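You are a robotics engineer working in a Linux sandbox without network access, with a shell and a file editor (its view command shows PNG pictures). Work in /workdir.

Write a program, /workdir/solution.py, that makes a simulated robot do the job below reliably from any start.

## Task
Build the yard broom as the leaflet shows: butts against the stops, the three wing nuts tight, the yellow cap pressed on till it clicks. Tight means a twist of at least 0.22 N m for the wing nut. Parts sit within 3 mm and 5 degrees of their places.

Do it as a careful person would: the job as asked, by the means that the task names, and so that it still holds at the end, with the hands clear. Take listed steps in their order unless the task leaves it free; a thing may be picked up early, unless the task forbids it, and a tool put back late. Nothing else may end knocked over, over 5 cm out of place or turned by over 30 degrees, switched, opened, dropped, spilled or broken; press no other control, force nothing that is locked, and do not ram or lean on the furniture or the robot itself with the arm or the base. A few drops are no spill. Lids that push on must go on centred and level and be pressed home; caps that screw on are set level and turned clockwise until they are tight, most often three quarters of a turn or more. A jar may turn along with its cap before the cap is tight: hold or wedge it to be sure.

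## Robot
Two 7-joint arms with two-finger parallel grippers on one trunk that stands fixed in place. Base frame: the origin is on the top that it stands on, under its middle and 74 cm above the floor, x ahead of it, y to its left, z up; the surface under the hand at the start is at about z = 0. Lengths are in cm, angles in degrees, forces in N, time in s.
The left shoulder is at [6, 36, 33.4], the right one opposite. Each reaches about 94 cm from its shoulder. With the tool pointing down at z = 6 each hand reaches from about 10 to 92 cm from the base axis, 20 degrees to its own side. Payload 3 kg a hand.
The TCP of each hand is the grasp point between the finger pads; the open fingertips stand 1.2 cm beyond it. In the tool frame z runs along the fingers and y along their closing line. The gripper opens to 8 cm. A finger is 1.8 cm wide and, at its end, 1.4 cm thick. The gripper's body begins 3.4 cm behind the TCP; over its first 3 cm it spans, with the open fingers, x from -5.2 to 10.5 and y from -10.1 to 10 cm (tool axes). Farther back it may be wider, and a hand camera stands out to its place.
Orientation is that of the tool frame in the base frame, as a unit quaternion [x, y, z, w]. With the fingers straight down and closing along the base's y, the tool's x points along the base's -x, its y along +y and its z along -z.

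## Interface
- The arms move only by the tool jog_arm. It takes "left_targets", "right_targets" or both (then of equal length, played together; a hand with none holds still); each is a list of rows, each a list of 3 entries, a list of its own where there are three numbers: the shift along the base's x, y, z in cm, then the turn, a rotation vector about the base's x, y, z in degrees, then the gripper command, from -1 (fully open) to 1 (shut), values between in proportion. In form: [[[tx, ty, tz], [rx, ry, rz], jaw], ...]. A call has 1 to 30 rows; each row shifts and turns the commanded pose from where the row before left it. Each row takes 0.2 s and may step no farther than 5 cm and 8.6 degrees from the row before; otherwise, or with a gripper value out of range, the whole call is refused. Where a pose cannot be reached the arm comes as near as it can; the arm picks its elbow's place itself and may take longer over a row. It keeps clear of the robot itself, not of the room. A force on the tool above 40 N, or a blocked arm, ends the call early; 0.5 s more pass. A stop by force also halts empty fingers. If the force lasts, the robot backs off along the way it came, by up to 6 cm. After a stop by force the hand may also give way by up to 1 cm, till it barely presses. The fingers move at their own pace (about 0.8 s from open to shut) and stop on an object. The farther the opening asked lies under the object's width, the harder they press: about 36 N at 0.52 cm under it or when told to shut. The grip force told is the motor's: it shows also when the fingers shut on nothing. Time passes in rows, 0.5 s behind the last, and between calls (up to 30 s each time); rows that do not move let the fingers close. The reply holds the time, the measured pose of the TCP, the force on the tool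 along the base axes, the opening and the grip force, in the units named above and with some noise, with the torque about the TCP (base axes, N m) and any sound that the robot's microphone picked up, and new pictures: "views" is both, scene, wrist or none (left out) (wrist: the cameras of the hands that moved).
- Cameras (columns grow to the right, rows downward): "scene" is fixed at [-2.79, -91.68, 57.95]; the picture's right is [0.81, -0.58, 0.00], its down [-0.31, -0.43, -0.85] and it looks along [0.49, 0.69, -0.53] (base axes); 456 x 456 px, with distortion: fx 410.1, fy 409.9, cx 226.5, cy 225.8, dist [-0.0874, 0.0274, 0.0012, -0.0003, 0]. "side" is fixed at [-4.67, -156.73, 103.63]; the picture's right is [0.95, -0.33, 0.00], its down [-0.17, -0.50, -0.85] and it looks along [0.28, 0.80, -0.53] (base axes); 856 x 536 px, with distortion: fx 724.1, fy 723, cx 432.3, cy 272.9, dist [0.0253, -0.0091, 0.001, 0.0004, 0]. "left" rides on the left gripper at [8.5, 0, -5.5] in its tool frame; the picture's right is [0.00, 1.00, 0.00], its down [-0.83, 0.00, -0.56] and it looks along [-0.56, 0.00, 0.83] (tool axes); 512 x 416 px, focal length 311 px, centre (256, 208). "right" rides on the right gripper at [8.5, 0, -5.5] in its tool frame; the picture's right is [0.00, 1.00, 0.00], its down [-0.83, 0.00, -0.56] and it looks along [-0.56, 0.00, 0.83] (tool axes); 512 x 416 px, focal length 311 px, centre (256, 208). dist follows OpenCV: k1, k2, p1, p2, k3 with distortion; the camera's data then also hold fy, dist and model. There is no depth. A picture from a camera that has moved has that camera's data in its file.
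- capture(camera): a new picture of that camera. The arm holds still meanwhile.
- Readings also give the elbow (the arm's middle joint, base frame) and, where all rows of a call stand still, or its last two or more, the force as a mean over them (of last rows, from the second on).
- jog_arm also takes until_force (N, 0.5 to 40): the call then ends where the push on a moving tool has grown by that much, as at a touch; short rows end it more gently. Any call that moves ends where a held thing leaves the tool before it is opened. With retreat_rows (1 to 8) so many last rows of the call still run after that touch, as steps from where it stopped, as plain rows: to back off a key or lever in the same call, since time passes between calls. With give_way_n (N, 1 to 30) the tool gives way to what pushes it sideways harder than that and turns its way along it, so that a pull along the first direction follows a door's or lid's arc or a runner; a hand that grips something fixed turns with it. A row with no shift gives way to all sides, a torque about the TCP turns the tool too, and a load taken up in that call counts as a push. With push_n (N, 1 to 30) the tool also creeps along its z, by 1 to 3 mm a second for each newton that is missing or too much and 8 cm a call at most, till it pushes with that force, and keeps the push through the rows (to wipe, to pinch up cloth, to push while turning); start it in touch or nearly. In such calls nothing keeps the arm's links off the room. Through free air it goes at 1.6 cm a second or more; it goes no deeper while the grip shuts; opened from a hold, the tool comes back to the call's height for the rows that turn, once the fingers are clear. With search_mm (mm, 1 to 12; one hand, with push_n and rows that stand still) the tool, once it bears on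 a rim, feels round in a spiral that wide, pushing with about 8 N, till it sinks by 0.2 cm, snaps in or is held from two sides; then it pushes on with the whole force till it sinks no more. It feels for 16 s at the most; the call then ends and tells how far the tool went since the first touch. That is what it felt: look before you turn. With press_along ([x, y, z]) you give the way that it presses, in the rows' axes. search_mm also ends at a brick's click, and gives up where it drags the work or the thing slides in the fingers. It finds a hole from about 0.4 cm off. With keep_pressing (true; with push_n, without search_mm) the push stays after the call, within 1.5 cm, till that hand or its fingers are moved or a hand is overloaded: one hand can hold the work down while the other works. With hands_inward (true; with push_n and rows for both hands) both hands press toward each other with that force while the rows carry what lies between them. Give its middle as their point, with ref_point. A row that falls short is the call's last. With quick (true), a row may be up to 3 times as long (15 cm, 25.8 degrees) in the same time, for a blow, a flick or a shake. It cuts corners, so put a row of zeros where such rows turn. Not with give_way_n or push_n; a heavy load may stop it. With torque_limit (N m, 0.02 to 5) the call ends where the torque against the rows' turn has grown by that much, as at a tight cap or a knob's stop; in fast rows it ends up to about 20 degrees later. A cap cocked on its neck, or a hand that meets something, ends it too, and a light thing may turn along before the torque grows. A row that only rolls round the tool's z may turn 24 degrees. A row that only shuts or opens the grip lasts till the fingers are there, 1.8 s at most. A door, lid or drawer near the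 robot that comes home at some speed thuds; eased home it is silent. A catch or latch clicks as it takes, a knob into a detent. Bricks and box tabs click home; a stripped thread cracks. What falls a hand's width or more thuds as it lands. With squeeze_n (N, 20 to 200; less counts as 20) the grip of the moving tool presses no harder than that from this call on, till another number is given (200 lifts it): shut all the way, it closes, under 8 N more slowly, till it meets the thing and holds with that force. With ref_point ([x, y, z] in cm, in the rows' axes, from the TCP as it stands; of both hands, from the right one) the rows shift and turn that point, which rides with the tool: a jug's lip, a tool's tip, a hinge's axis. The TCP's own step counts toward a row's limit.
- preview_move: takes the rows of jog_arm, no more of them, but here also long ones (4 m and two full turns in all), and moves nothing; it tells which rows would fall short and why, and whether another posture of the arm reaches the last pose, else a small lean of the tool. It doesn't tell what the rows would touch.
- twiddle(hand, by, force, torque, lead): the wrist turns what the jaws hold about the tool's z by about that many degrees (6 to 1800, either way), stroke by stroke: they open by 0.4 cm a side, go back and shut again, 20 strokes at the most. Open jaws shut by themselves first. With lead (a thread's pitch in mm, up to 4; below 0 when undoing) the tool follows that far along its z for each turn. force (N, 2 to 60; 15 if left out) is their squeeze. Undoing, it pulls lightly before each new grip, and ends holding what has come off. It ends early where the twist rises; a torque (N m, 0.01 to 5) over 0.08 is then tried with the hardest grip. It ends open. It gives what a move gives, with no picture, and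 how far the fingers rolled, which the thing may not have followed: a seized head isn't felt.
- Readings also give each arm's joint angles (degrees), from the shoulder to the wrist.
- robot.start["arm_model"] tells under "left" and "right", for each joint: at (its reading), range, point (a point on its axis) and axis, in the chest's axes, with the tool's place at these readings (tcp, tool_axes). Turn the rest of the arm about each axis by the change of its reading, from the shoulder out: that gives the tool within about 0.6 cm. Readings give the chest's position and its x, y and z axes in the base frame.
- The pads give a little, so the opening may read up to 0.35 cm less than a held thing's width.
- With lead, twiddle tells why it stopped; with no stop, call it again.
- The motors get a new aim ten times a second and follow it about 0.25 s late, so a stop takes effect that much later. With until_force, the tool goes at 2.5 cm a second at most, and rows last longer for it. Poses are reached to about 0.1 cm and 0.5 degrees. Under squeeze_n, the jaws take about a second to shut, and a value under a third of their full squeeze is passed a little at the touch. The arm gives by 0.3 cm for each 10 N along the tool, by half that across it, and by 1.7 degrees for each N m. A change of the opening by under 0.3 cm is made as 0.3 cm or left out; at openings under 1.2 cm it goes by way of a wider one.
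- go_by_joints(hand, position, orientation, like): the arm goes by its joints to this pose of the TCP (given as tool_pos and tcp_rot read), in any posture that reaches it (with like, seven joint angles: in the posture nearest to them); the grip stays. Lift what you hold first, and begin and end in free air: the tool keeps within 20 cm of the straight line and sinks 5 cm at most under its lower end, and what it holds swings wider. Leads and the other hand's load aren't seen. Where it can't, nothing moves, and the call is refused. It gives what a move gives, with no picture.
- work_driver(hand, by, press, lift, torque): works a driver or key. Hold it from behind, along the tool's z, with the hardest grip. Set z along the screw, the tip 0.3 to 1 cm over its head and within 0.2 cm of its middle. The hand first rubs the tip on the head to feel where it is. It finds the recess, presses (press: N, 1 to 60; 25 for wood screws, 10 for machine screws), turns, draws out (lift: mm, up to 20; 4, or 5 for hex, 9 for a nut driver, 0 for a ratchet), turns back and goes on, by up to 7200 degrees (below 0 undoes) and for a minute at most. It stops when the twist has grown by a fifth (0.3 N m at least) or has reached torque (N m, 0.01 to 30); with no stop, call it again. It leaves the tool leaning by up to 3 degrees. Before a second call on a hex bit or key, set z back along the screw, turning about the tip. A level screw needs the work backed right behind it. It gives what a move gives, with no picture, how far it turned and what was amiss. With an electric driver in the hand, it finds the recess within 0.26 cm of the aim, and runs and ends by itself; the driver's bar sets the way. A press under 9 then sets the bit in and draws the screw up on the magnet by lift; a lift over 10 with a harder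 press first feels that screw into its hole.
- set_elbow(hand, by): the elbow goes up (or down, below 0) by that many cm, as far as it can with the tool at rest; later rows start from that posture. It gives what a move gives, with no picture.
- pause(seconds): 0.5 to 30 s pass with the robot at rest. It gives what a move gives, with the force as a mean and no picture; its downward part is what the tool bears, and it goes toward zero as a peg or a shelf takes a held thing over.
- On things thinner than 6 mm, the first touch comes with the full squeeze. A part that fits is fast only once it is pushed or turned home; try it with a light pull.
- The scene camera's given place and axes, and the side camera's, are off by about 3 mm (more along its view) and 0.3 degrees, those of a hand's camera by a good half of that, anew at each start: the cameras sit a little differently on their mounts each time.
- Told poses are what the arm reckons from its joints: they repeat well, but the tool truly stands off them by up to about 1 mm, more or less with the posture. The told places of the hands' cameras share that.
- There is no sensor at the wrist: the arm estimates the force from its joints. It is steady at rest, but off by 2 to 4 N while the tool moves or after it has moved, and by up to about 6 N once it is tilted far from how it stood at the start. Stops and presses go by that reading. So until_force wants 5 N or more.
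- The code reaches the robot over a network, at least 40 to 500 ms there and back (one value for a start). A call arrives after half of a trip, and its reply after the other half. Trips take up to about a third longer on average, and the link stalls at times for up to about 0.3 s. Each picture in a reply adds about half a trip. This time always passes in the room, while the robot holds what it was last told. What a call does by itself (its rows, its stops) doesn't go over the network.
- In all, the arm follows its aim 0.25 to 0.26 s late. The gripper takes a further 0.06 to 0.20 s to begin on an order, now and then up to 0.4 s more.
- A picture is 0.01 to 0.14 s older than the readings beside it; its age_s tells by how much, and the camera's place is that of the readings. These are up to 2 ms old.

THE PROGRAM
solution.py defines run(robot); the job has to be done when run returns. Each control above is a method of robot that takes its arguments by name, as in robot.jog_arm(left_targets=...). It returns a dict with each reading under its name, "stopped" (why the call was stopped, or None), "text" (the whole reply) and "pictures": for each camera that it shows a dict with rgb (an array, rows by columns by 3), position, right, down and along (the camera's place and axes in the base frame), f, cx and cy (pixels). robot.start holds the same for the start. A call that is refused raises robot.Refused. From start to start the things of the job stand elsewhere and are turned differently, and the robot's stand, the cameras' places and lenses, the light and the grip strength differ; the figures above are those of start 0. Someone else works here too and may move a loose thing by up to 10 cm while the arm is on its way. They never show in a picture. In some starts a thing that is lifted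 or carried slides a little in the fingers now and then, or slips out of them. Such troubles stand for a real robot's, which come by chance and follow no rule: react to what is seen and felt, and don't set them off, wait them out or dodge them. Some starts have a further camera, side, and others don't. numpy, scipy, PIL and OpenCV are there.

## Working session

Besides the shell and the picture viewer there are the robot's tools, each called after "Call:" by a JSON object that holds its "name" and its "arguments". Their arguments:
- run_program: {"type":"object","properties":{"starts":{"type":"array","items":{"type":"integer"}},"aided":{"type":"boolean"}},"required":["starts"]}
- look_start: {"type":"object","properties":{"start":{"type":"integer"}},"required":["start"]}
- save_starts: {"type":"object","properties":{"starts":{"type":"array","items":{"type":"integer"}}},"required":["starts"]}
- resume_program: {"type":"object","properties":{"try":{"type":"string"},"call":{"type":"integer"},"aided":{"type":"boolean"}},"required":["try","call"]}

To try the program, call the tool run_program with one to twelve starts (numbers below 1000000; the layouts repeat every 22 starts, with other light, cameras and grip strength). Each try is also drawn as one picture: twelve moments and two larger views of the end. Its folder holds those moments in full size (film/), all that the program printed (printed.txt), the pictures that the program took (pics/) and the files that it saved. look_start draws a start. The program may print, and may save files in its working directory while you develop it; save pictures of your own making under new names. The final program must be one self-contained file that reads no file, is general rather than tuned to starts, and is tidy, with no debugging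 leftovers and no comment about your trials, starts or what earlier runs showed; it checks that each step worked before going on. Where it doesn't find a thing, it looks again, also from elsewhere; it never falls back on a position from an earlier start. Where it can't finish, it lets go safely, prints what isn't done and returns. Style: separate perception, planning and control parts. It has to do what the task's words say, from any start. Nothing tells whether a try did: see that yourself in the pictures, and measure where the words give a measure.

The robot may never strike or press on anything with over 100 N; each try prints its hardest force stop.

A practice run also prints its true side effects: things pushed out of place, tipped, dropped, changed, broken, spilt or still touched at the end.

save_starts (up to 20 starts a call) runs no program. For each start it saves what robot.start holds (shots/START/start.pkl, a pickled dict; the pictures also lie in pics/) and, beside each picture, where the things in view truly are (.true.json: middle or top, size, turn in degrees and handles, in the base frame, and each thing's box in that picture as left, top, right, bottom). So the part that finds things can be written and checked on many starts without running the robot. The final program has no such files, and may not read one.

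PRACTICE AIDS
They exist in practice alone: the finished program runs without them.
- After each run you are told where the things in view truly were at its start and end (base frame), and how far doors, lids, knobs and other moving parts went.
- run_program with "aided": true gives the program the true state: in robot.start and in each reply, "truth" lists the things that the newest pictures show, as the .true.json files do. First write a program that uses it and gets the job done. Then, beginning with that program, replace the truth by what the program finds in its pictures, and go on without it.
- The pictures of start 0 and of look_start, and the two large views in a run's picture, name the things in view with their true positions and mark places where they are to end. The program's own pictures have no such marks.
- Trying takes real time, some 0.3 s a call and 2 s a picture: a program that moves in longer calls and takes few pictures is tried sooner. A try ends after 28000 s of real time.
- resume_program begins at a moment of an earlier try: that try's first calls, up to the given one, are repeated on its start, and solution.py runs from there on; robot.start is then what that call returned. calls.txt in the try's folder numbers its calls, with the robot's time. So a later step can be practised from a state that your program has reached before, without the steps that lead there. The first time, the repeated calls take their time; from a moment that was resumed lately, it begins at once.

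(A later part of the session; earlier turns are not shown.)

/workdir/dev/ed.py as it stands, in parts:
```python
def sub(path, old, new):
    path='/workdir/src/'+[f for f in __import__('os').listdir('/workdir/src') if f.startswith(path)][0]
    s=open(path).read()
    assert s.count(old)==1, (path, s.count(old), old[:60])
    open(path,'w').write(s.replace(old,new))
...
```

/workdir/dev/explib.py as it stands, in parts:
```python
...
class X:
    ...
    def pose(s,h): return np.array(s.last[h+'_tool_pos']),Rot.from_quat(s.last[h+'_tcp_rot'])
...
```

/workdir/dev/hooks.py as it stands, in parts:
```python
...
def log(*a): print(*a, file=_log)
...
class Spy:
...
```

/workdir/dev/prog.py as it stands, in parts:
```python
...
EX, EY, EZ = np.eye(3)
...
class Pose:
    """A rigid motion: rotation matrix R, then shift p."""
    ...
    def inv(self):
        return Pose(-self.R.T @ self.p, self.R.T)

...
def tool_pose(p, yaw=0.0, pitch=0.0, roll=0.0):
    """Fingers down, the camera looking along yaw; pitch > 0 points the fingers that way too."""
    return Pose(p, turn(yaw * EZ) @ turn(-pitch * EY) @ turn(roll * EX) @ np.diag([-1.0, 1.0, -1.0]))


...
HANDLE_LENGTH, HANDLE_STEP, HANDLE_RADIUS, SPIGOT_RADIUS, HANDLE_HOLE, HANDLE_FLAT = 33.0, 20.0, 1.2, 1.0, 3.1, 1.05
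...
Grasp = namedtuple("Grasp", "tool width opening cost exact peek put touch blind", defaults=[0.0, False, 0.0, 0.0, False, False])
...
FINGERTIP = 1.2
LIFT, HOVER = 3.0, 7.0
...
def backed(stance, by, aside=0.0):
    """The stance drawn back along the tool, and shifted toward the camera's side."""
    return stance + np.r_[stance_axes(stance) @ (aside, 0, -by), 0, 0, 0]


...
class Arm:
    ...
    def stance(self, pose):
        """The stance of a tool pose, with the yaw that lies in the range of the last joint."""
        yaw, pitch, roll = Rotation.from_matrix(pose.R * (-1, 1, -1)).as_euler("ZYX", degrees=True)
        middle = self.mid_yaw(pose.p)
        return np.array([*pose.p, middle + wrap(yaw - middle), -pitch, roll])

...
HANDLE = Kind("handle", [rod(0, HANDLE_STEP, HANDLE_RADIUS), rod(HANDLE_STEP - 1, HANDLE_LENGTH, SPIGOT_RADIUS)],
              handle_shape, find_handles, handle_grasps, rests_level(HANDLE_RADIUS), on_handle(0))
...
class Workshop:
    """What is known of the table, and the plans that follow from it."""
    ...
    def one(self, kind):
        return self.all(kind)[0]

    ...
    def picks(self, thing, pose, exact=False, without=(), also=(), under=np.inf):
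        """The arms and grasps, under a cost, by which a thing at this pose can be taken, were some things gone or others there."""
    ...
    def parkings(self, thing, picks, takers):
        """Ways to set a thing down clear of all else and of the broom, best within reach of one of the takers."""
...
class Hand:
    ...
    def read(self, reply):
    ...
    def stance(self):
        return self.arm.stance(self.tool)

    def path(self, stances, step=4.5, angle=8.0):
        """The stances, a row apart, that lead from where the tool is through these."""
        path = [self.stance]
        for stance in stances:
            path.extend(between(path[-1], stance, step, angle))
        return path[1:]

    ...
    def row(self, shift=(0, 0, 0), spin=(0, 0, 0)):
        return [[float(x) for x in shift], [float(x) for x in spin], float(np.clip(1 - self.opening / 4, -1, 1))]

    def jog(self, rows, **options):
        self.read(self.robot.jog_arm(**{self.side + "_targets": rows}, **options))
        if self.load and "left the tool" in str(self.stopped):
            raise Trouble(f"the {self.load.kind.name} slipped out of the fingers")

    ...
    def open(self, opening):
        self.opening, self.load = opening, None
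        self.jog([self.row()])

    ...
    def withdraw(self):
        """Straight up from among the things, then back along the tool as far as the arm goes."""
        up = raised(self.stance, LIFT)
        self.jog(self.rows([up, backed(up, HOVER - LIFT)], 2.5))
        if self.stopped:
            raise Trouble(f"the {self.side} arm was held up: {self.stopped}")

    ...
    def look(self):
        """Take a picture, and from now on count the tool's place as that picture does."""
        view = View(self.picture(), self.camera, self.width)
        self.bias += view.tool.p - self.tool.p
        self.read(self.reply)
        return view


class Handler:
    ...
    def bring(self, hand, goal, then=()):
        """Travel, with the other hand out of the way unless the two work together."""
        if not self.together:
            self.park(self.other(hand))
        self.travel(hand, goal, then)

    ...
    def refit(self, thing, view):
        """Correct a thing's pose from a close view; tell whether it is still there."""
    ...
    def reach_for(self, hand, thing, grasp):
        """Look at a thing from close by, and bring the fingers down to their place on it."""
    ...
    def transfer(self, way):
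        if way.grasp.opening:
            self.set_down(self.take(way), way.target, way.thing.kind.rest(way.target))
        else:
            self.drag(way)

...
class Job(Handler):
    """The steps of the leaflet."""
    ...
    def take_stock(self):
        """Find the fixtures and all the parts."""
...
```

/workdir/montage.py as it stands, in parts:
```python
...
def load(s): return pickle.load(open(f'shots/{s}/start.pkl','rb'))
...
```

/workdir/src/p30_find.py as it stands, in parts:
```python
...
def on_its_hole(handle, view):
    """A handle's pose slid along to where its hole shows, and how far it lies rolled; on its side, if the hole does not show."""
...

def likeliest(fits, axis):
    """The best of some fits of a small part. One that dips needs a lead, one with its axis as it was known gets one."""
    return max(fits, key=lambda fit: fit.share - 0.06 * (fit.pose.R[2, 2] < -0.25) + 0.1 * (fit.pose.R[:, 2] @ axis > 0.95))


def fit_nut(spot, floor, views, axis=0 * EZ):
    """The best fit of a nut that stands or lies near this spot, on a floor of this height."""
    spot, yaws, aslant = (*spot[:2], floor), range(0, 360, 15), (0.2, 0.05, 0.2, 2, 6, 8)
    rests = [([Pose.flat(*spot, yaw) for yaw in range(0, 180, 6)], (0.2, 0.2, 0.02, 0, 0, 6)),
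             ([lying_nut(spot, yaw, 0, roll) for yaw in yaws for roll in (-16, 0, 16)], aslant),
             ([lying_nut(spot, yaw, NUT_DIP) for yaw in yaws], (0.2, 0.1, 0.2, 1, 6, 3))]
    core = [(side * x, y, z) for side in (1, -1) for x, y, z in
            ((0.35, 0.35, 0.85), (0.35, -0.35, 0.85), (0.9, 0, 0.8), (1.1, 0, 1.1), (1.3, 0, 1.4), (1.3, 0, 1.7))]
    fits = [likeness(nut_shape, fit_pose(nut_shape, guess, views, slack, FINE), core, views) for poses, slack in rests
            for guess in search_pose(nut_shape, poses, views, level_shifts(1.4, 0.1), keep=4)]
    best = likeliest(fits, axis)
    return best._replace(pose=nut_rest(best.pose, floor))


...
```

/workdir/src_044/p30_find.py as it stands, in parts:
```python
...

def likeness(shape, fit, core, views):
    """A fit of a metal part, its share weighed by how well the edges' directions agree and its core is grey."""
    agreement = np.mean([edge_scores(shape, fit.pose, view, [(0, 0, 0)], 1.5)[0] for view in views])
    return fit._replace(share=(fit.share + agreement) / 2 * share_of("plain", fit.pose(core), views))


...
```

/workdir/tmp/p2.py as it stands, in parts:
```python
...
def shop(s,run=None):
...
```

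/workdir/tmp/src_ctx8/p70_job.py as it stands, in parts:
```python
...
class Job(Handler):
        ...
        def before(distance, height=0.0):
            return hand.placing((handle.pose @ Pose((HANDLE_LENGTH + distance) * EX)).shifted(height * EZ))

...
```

```bash
cd /workdir && grep -n "^NEXT handle\|^TROUBLE\|^found\|^refit handle\|^ROLL\|^gauged" runs/043_start70/log.txt | cut -c1-130 | sed 's/  */ /g' | head -20; grep -l "DRAG" runs/*/log.txt | tail; ls dev/*.py | xargs -n1 basename | tr '\n' ' '; cat build.py; python3 - <<'EOF'
import json,glob
for f in sorted(glob.glob('/workdir/shots/0/*.true.json')+glob.glob('/workdir/shots/0/pics/*.true.json'))[:1]:
    for t in json.load(open(f)) if isinstance(json.load(open(f)),list) else [json.load(open(f))]:
        if 'handle' in str(t)[:60]: print(str(t)[:400])
EOF
```

```text
181:NEXT handle right aside [35.94 17.9 1.5 -2.96 -0. 0. ] [19.9 4. 1.58 87.04 -0. 0. ] (19.07,-11.98,1.28 y87.0 t
186:refit handle (19.96,18.73,1.20 y-3.0 t0.0,0.0) -> (19.76,18.76,1.20 y-3.3 t0.0,0.0) 0.71 0.75
198:refit handle (19.07,-11.98,1.20 y87.0 t0.0,0.0) -> (19.14,-11.76,1.20 y87.1 t0.0,0.0) 0.66 1.0
544:NEXT handle right IN [19.69 -0.97 1.5 87.12 -0. 0. ] [40.17 27.18 1.95 94. -0. 0. ] (40.93,16.41,1.65 y94.0 t0.0,
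554:refit handle (19.14,-11.76,1.20 y87.1 t0.0,0.0) -> (18.81,-11.83,1.20 y86.0 t0.0,0.0) 0.47 0.12
555:ROLL 90.0
556:TROUBLE the hole of the handle does not face up
584:found handle (18.21,-19.32,1.20 y85.9 t0.0,0.0)
585:NEXT handle left IN [ 18.99 -8.55 1.5 -274.11 -0. 0. ] [40.26 26.95 1.95 94.19 -0. 0. ] (41.05,16.18,1.65 
597:refit handle (18.21,-19.32,1.20 y85.9 t0.0,0.0) -> (18.04,-19.14,1.20 y86.0 t0.0,0.0) 0.73 0.5
598:ROLL -4.647525508670412
620:refit handle (40.94,16.32,1.65 y94.2 t0.0,0.0) -> (41.13,16.07,1.41 y95.0 t-0.0,0.0) 0.61 0.3
872:refit handle (41.00,16.34,1.65 y94.2 t0.0,0.0) -> (40.99,16.35,1.55 y94.7 t0.1,-0.0) 0.54 0.3
964:TROUBLE the grip is not where it was
1022:TROUBLE the grip is not where it was
1076:TROUBLE the grip is not where it was
1129:TROUBLE the grip is not where it was
1182:TROUBLE the grip is not where it was
1235:TROUBLE the grip is not where it was
1289:TROUBLE the grip is not where it was
runs/040_start36/log.txt
runs/040_start39/log.txt
runs/040_start41/log.txt
runs/040_start43/log.txt
runs/042_start50/log.txt
runs/042_start54/log.txt
runs/042_start57/log.txt
runs/043_start61/log.txt
runs/044_start67/log.txt
runs/044_start85/log.txt
ba.py ba2.py ba3.py ba4.py ba5.py ba_shell.py ck.py e1.py e10.py e2.py e3.py e4.py e5.py e6.py e7.py e8.py e9.py ed.py explib.py full.py hooks.py last.py mosaic.py nonut.py prog.py refits.py roll.py show.py stock.py t.py tl.py tr.py vis.py x1.py x2.py import glob,sys
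parts=sorted(glob.glob('/workdir/src/p*.py'))
code=''.join(open(p).read() for p in parts)
open('/workdir/dev/prog.py','w').write(code)
if len(sys.argv)>1:
    extra='' if sys.argv[1]=='final' else open('/workdir/dev/hooks.py').read()+''.join(open(f'/workdir/dev/{a}').read() for a in sys.argv[1:] if a!='dbg')
    open('/workdir/solution.py','w').write(code+extra)
```

```bash
cd /workdir && cat > dev/roll.py <<'EOF'
def run(robot):
    job = Job(Spy(robot)); shop = job.shop
    try:
        Workshop.choose_site = lambda s: setattr(s, 'site', Pose((0, 0, 0)))
        job.take_stock()
        handle = shop.one(HANDLE)
        way = next(shop.parkings(handle, shop.picks(handle, handle.pose), shop.arms[:1]))
        job.transfer(way)
        def measure():
            arm, grasp = shop.picks(handle, handle.pose, exact=True)[0]
            hand = job.hand(arm); hand.opening = 4.0
            job.bring(hand, backed(arm.stance(handle.pose @ grasp.tool), HOVER, grasp.peek))
            view = hand.look(); before = handle.pose
            job.refit(handle, view); _, roll = on_its_hole(handle.pose, view)
            log('MEASURED', round(roll), 'aside', round(float(before.inv()(handle.pose(12 * EX))[1]), 2), 'view', view.n)
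            return hand
        hand = measure()
        for yaw, length, push in ((0, 1.0, 6), (0, -1.0, 6), (0, 2.0, 6), (0, -2.0, 6), (0, 3.8, 6), (0, -3.8, 6), (90, 3.4, 4), (90, -3.4, 4), (90, 1.0, 4)):
            tool = tool_pose((14, -length / 4, HANDLE_RADIUS + FINGERTIP), yaw)
            job.reach_for(hand, handle, Grasp(tool, 0.0, 0.0, touch=True))
            log('STROKE', yaw, length, push)
            hand.jog([hand.row()] * 4, push_n=push)
            for _ in range(3):
                hand.jog([hand.row(handle.pose.R[:, 1] * length / 18)] * 6, push_n=push)
            hand.withdraw()
            hand = measure()
    except Exception: traceback.print_exc(file=_log)
EOF
python3 build.py roll.py
```

```text
(no output)
```

Call:
{"name": "run_program", "arguments": {"starts": [1,4]}}

```text
start 1: the program ran to its end; ended at 68 s after 39 calls; force stops 0; side effects: none; picture: runs/045_start1/film.png
truly, at the start (base frame, cm): grooved broom shell middle [31.4, 47.1, 2.4], turned 158.0 degrees; broom bundle middle [12.4, -1.6, 1.2], turned -107.0 degrees; broom bundle middle [24.5, -5.4, 1.2], turned -91.0 degrees; broom bundle middle [31.6, -1.0, 1.2], turned -90.0 degrees; broom bundle middle [36.4, -1.0, 1.2], turned -90.0 degrees; broom bundle middle [41.2, -1.0, 1.2], turned -90.0 degrees; broom bundle middle [46.0, -1.0, 1.2], turned -90.0 degrees; broom bundle middle [50.8, -1.0, 1.2], turned -90.0 degrees; broom bundle middle [60.0, -0.6, 1.2], turned -94.0 degrees; broom handle middle [37.0, 28.1, 1.2], turned 179.0 degrees; handle grip middle [16.5, 24.3, 5.5], turned -122.0 degrees; clamp bar middle [53.9, 45.3, 2.2], turned -1.0 degrees; broom head cover middle [55.1, 74.4, 1.1], turned -68.0 degrees; washer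 middle [48.6, 57.0, 1.8], turned 89.0 degrees; washer middle [48.5, 52.0, 1.8], turned 89.0 degrees; washer middle [48.4, 47.0, 1.8], turned 89.0 degrees
truly, at the end (base frame, cm): grooved broom shell middle [31.4, 47.1, 2.4], turned 158.0 degrees; broom bundle middle [12.4, -1.6, 1.2], turned -107.0 degrees; broom bundle middle [24.5, -5.4, 1.2], turned -91.0 degrees; broom bundle middle [31.6, -1.0, 1.2], turned -90.0 degrees; broom bundle middle [36.4, -1.0, 1.2], turned -90.0 degrees; broom bundle middle [41.2, -1.0, 1.2], turned -90.0 degrees; broom bundle middle [46.0, -1.0, 1.2], turned -90.0 degrees; broom bundle middle [50.8, -1.0, 1.2], turned -90.0 degrees; broom bundle middle [60.0, -0.6, 1.2], turned -94.0 degrees; broom handle middle [37.0, 28.1, 1.2], turned 179.0 degrees; handle grip middle [16.5, 24.3, 5.5], turned -122.0 degrees; clamp bar middle [53.9, 45.3, 2.2], turned -1.0 degrees; broom head cover middle [55.1, 74.4, 1.1], turned -68.0 degrees; washer middle [48.6, 57.0, 1.8], turned 89.0 degrees; washer middle [48.5, 52.0, 1.8], turned 89.0 degrees; washer middle [48.4, 47.0, 1.8], turned 89.0 degrees

start 4: the program ran to its end; ended at 76 s after 40 calls; force stops 0; side effects: none; picture: runs/045_start4/film.png
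truly, at the start (base frame, cm): grooved broom shell middle [33.0, 30.1, 2.4], turned -90.0 degrees; broom bundle middle [14.6, -1.4, 1.2], turned -92.0 degrees; broom bundle middle [26.2, -12.0, 1.2], turned -88.0 degrees; broom bundle middle [31.6, -11.0, 1.2], turned -90.0 degrees; broom bundle middle [36.5, -13.2, 1.2], turned -90.0 degrees; broom bundle middle [41.2, -11.0, 1.2], turned -90.0 degrees; broom bundle middle [46.0, -11.0, 1.2], turned -90.0 degrees; broom bundle middle [50.8, -11.0, 1.2], turned -90.0 degrees; broom bundle middle [58.7, -5.0, 1.2], turned -91.0 degrees; broom handle middle [36.3, 17.9, 1.2], turned 177.0 degrees; handle grip middle [33.2, 46.7, 5.5], turned 71.0 degrees; clamp bar middle [54.7, 35.4, 2.2], turned -1.0 degrees; broom head cover middle [47.8, 63.7, 1.1], turned -82.0 degrees; washer middle [49.2, 47.0, 1.8], turned 89.0 degrees; washer middle [49.1, 42.0, 1.8], turned 89.0 degrees; washer middle [49.1, 37.0, 1.8], turned 89.0 degrees
truly, at the end (base frame, cm): grooved broom shell middle [33.0, 30.1, 2.4], turned -90.0 degrees; broom bundle middle [14.6, -1.4, 1.2], turned -92.0 degrees; broom bundle middle [26.2, -12.0, 1.2], turned -88.0 degrees; broom bundle middle [31.6, -11.0, 1.2], turned -90.0 degrees; broom bundle middle [36.5, -13.2, 1.2], turned -90.0 degrees; broom bundle middle [41.2, -11.0, 1.2], turned -90.0 degrees; broom bundle middle [46.0, -11.0, 1.2], turned -90.0 degrees; broom bundle middle [50.8, -11.0, 1.2], turned -90.0 degrees; broom bundle middle [58.7, -5.0, 1.2], turned -91.0 degrees; broom handle middle [36.3, 17.9, 1.2], turned 177.0 degrees; handle grip middle [33.2, 46.7, 5.5], turned 71.0 degrees; clamp bar middle [54.7, 35.4, 2.2], turned -1.0 degrees; broom head cover middle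 [47.8, 63.7, 1.1], turned -82.0 degrees; washer middle [49.2, 47.0, 1.8], turned 89.0 degrees; washer middle [49.1, 42.0, 1.8], turned 89.0 degrees; washer middle [49.1, 37.0, 1.8], turned 89.0 degrees
```

```bash
cd /workdir && tail -8 runs/045_start1/log.txt | cut -c1-160; sed -i 's/way = next(shop.parkings(handle, shop.picks(handle, handle.pose), shop.arms\[:1\]))/shop.site = Pose((300, 0, 0)); shop.rooms = lambda kind: [Thing(HEAD_ROOM, shop.site)]\n        way = next(shop.parkings(handle, shop.picks(handle, handle.pose), shop.arms[:1]), None)/; s/        job.transfer(way)/        if way: job.transfer(way)/' dev/roll.py; python3 build.py roll.py
```

```text
                ~~~~~~~~~~~~~~~~^^^^^^^^^^^^^^^^^^^^^^^^^^^^^^^^^^^^^^^^^^^^^^^^^^^^^^^^^^^^^^
  File "solution.py", line 2258, in sightings
    fits = [kind.find(spot, floor, [view]) for floor in shop.floors(spot)]
            ~~~~~~~~~^^^^^^^^^^^^^^^^^^^^^
  File "solution.py", line 871, in fit_nut
    fits = [likeness(nut_shape, fit_pose(nut_shape, guess, views, slack, FINE), core, views) for poses, slack in rests
            ^^^^^^^^
NameError: name 'likeness' is not defined. Did you mean: 'likeliest'?
```

```bash
cd /workdir && cat > tmp/e7.py <<'EOF'
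import sys; sys.path.insert(0,'/workdir/dev')
from ed import *
old=open('/workdir/src_044/p30_find.py').read(); i=old.index('def likeness('); j=old.index('def fit_nut(')
sub('p30','def likeliest(',old[i:j]+'def likeliest(')
EOF
python3 tmp/e7.py; cat >> build.py <<'EOF'
import dis,builtins,re
def names(c):
    yield from (i.argval for i in dis.get_instructions(c) if i.opname in('LOAD_GLOBAL',))
    for k in c.co_consts:
        if hasattr(k,'co_code'): yield from names(k)
g={}; exec(compile(code,'prog','exec'),g)
used=set(names(compile(code,'prog','exec')))
miss=used-set(g)-set(dir(builtins))-({'log','fp','traceback','_log','dump_shop','checkpoint'} if sys.argv[1:]!=['final'] else set())
if miss: print('UNDEFINED',miss)
attrs=set(re.findall(r'(?:self|shop|hand|arm|view|top)\.([a-z_]+)\(',code)); defs=set(re.findall(r'def ([a-z_]+)\(',code))
if attrs-defs-{'pose','held','tool','site','eye','planned'}: print('ATTR?',attrs-defs-{'pose','held','tool','site','eye','planned'})
EOF
python3 build.py roll.py
```

```text
(no output)
```

Call:
{"name": "run_program", "arguments": {"starts": [1]}}

```text
start 1: the program ran to its end; ended at 311 s after 179 calls; force stops 0; side effects: none; picture: runs/046_start1/film.png
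truly, at the start (base frame, cm): grooved broom shell middle [31.4, 47.1, 2.4], turned 158.0 degrees; broom bundle middle [12.4, -1.6, 1.2], turned -107.0 degrees; broom bundle middle [24.5, -5.4, 1.2], turned -91.0 degrees; broom bundle middle [31.6, -1.0, 1.2], turned -90.0 degrees; broom bundle middle [36.4, -1.0, 1.2], turned -90.0 degrees; broom bundle middle [41.2, -1.0, 1.2], turned -90.0 degrees; broom bundle middle [46.0, -1.0, 1.2], turned -90.0 degrees; broom bundle middle [50.8, -1.0, 1.2], turned -90.0 degrees; broom bundle middle [60.0, -0.6, 1.2], turned -94.0 degrees; broom handle middle [37.0, 28.1, 1.2], turned 179.0 degrees; handle grip middle [16.5, 24.3, 5.5], turned -122.0 degrees; clamp bar middle [53.9, 45.3, 2.2], turned -1.0 degrees; broom head cover middle [55.1, 74.4, 1.1], turned -68.0 degrees; washer middle [48.6, 57.0, 1.8], turned 89.0 degrees; washer middle [48.5, 52.0, 1.8], turned 89.0 degrees; washer middle [48.4, 47.0, 1.8], turned 89.0 degrees
truly, at the end (base frame, cm): grooved broom shell middle [31.4, 47.1, 2.4], turned 158.0 degrees; broom bundle middle [12.4, -1.6, 1.2], turned -107.0 degrees; broom bundle middle [24.5, -5.4, 1.2], turned -91.0 degrees; broom bundle middle [31.6, -1.0, 1.2], turned -90.0 degrees; broom bundle middle [36.4, -1.0, 1.2], turned -90.0 degrees; broom bundle middle [41.2, -1.0, 1.2], turned -90.0 degrees; broom bundle middle [46.0, -1.0, 1.2], turned -90.0 degrees; broom bundle middle [50.8, -1.0, 1.2], turned -90.0 degrees; broom bundle middle [60.0, -0.6, 1.2], turned -94.0 degrees; broom handle middle [40.4, 26.1, 1.2], turned 88.0 degrees; handle grip middle [16.5, 24.3, 5.5], turned -122.0 degrees; clamp bar middle [53.9, 45.3, 2.2], turned -1.0 degrees; broom head cover middle [55.1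, 74.4, 1.1], turned -68.0 degrees; washer middle [48.6, 57.0, 1.8], turned 89.0 degrees; washer middle [48.5, 52.0, 1.8], turned 89.0 degrees; washer middle [48.4, 47.0, 1.8], turned 89.0 degrees
```

```bash
cd /workdir; grep -A6 "^STROKE" runs/046_start1/log.txt | grep -v "^--" | cut -c1-95 | sed 's/  */ /g' | grep -v " L4 \| R4 " | awk '/STROKE/{print; n=0; next} {n++; if (n<=3) print}' | head -50; grep "^MEASURED\|^STROKE\|Error" runs/046_start1/log.txt
```

```text
STROKE 0 1.0 6
 #69 123.2 R6 [37.99 26.34 3.59] [-2.7 -0. 0. ] F[-1.1 -1.7 7.8] Mz0.09 w0.0 e2 {'push_n':
 #70 125.0 R6 [38.02 26.67 3.65] [-2.9 -0. 0. ] F[ 0.6 -1.8 5.9] Mz0.09 w0.0 e2 {'push_n':
 #71 126.7 R6 [38.05 27.12 3.71] [-2.9 -0. 0.1] F[0.4 0.3 7.1] Mz0.11 w0.0 e2 {'push_n': 6}
STROKE 0 -1.0 6
 #82 143.9 R6 [37.9 26.05 3.58] [-2.6 0.1 0.6] F[-1.5 1. 7.1] Mz0.06 w0.0 e1 {'push_n':
 #83 145.7 R6 [37.9 25.64 3.68] [-2.6 0.1 0.6] F[-1. 1.1 6.2] Mz0.09 w0.0 e1 {'push_n':
 #84 147.5 R6 [37.91 25.26 3.71] [-2.6 0.1 0.5] F[-1.4 1. 5.2] Mz0.18 w0.0 e1 {'push_n':
STROKE 0 2.0 6
 #95 164.9 R6 [38.01 26.55 3.62] [-2.9 -0.1 0.3] F[-1.7 -1.9 9. ] Mz0.08 w0.0 e1 {'push_n':
 #96 166.7 R6 [38.1 27.2 3.71] [-2.9 -0. 0.3] F[-0.8 -1.9 6.8] Mz0.14 w0.0 e1 {'push_n':
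 #97 168.4 R6 [38.12 27.88 3.82] [-2.9 -0.1 0.2] F[-0.7 -0.3 5.9] Mz0.06 w0.0 e1 {'push_n':
STROKE 0 -2.0 6
 #108 185.8 R6 [38.06 26.2 3.64] [-1.7 0. -0.2] F[0.3 0.8 5.6] Mz0.16 w0.0 e1 {'push_n': 6
 #109 187.6 R6 [38.07 25.5 3.7 ] [-1.7 0.1 -0.1] F[0.1 1. 6.1] Mz0.11 w0.0 e1 {'push_n': 6
 #110 189.3 R6 [38.05 24.86 3.81] [-1.7 0. -0.1] F[-0.9 -0.3 6. ] Mz0.07 w0.0 e1 {'push_n'
STROKE 0 3.8 6
 #121 206.7 R6 [38.04 26.78 3.72] [-2.6 -0. 0.6] F[-1.4 -3.5 8.4] Mz0.02 w0.0 e1 {'push_n'
 #122 208.4 R6 [38.11 28.03 3.72] [-2.8 0.1 0.6] F[-0.1 0.1 5.5] Mz0.09 w0.0 e1 {'push_n'
 #123 210.2 R6 [38.13 29.3 3.57] [-2.8 0.1 0.5] F[-0.2 1.6 4.5] Mz0.08 w0.0 e1 {'push_n'
STROKE 0 -3.8 6
 #134 227.8 R6 [38.25 27.89 3.73] [-3.4 0.2 0.2] F[-0.4 0.8 6.9] Mz0.15 w0.0 e1 {'push_n'
 #135 229.5 R6 [38.2 26.6 3.72] [-3.6 0.1 0.1] F[ 0.5 -0.5 6.1] Mz0.2 w0.0 e1 {'push_n':
 #136 231.3 R6 [38.09 25.28 3.57] [-3.6 0.1 0.1] F[-0.4 -1.2 5.2] Mz0.3 w0.0 e1 {'push_n':
STROKE 90 3.4 4
 #147 250.5 R6 [38.12 26.69 3.7 ] [88.1 0.2 0.3] F[ 1. -1.1 4.6] Mz0.13 w0.0 e-4 {'push_n
 #148 252.3 R6 [38.15 27.81 3.78] [88.1 0.2 0.3] F[ 1.2 -0.9 4.7] Mz0.21 w0.0 e-4 {'push_n
 #149 254.1 R6 [38.18 28.99 3.68] [88.1 0.2 0.3] F[ 1.5 -0.2 2. ] Mz0.12 w0.0 e-4 {'push_n
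STROKE 90 -3.4 4
 #160 275.9 R6 [38.09 27.93 3.7 ] [86.3 -0.2 -0. ] F[ 0.1 -0.5 4.5] Mz0.03 w0.0 e-4 {'push_n
 #161 277.8 R6 [38.02 26.86 3.79] [86.3 -0.2 -0. ] F[ 0. -0.5 5. ] Mz0.16 w0.0 e-4 {'push_n
 #162 279.6 R6 [37.89 25.62 3.61] [86.3 -0.2 0.1] F[-0.8 -0.6 4.3] Mz0.14 w0.0 e-4 {'push_n
STROKE 90 1.0 4
 #173 301.0 R6 [37.99 26.25 3.61] [88.2 -0.2 0.2] F[ 0.2 -1.5 4.3] Mz0.14 w0.0 e-5 {'push_n
 #174 302.7 R6 [38.01 26.56 3.64] [88.2 -0.2 0.3] F[ 1.1 -1.3 4.9] Mz0.17 w0.0 e-5 {'push_n
 #175 304.5 R6 [38.03 26.99 3.7 ] [88.2 -0.2 0.3] F[2.2 0.5 3.6] Mz0.21 w0.0 e-5 {'push_n': 
MEASURED 1 aside 0.01 view 62
STROKE 0 1.0 6
MEASURED 12 aside -0.15 view 75
STROKE 0 -1.0 6
MEASURED -5 aside 0.32 view 88
STROKE 0 2.0 6
MEASURED 10 aside -0.15 view 101
STROKE 0 -2.0 6
MEASURED -9 aside 0.16 view 114
STROKE 0 3.8 6
MEASURED 90 aside 1.75 view 127
STROKE 0 -3.8 6
MEASURED 1 aside -1.73 view 140
STROKE 90 3.4 4
MEASURED 90 aside 1.91 view 153
STROKE 90 -3.4 4
MEASURED 11 aside -2.08 view 166
STROKE 90 1.0 4
MEASURED 9 aside -0.1 view 179
```

```bash
cd /workdir && wc -l src/*.py
```

```text
    95 src/p00_head.py
   215 src/p10_shapes.py
   240 src/p20_view.py
   428 src/p30_find.py
  1039 src/p40_plan.py
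   159 src/p50_control.py
   338 src/p60_handle.py
   527 src/p70_job.py
  3041 total
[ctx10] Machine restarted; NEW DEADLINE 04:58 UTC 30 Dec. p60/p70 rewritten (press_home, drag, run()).
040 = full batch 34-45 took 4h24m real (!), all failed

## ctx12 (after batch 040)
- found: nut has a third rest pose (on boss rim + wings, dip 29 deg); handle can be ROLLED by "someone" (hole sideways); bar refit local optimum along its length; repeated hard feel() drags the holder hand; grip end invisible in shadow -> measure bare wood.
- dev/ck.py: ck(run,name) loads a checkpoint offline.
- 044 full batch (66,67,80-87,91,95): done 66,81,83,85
```

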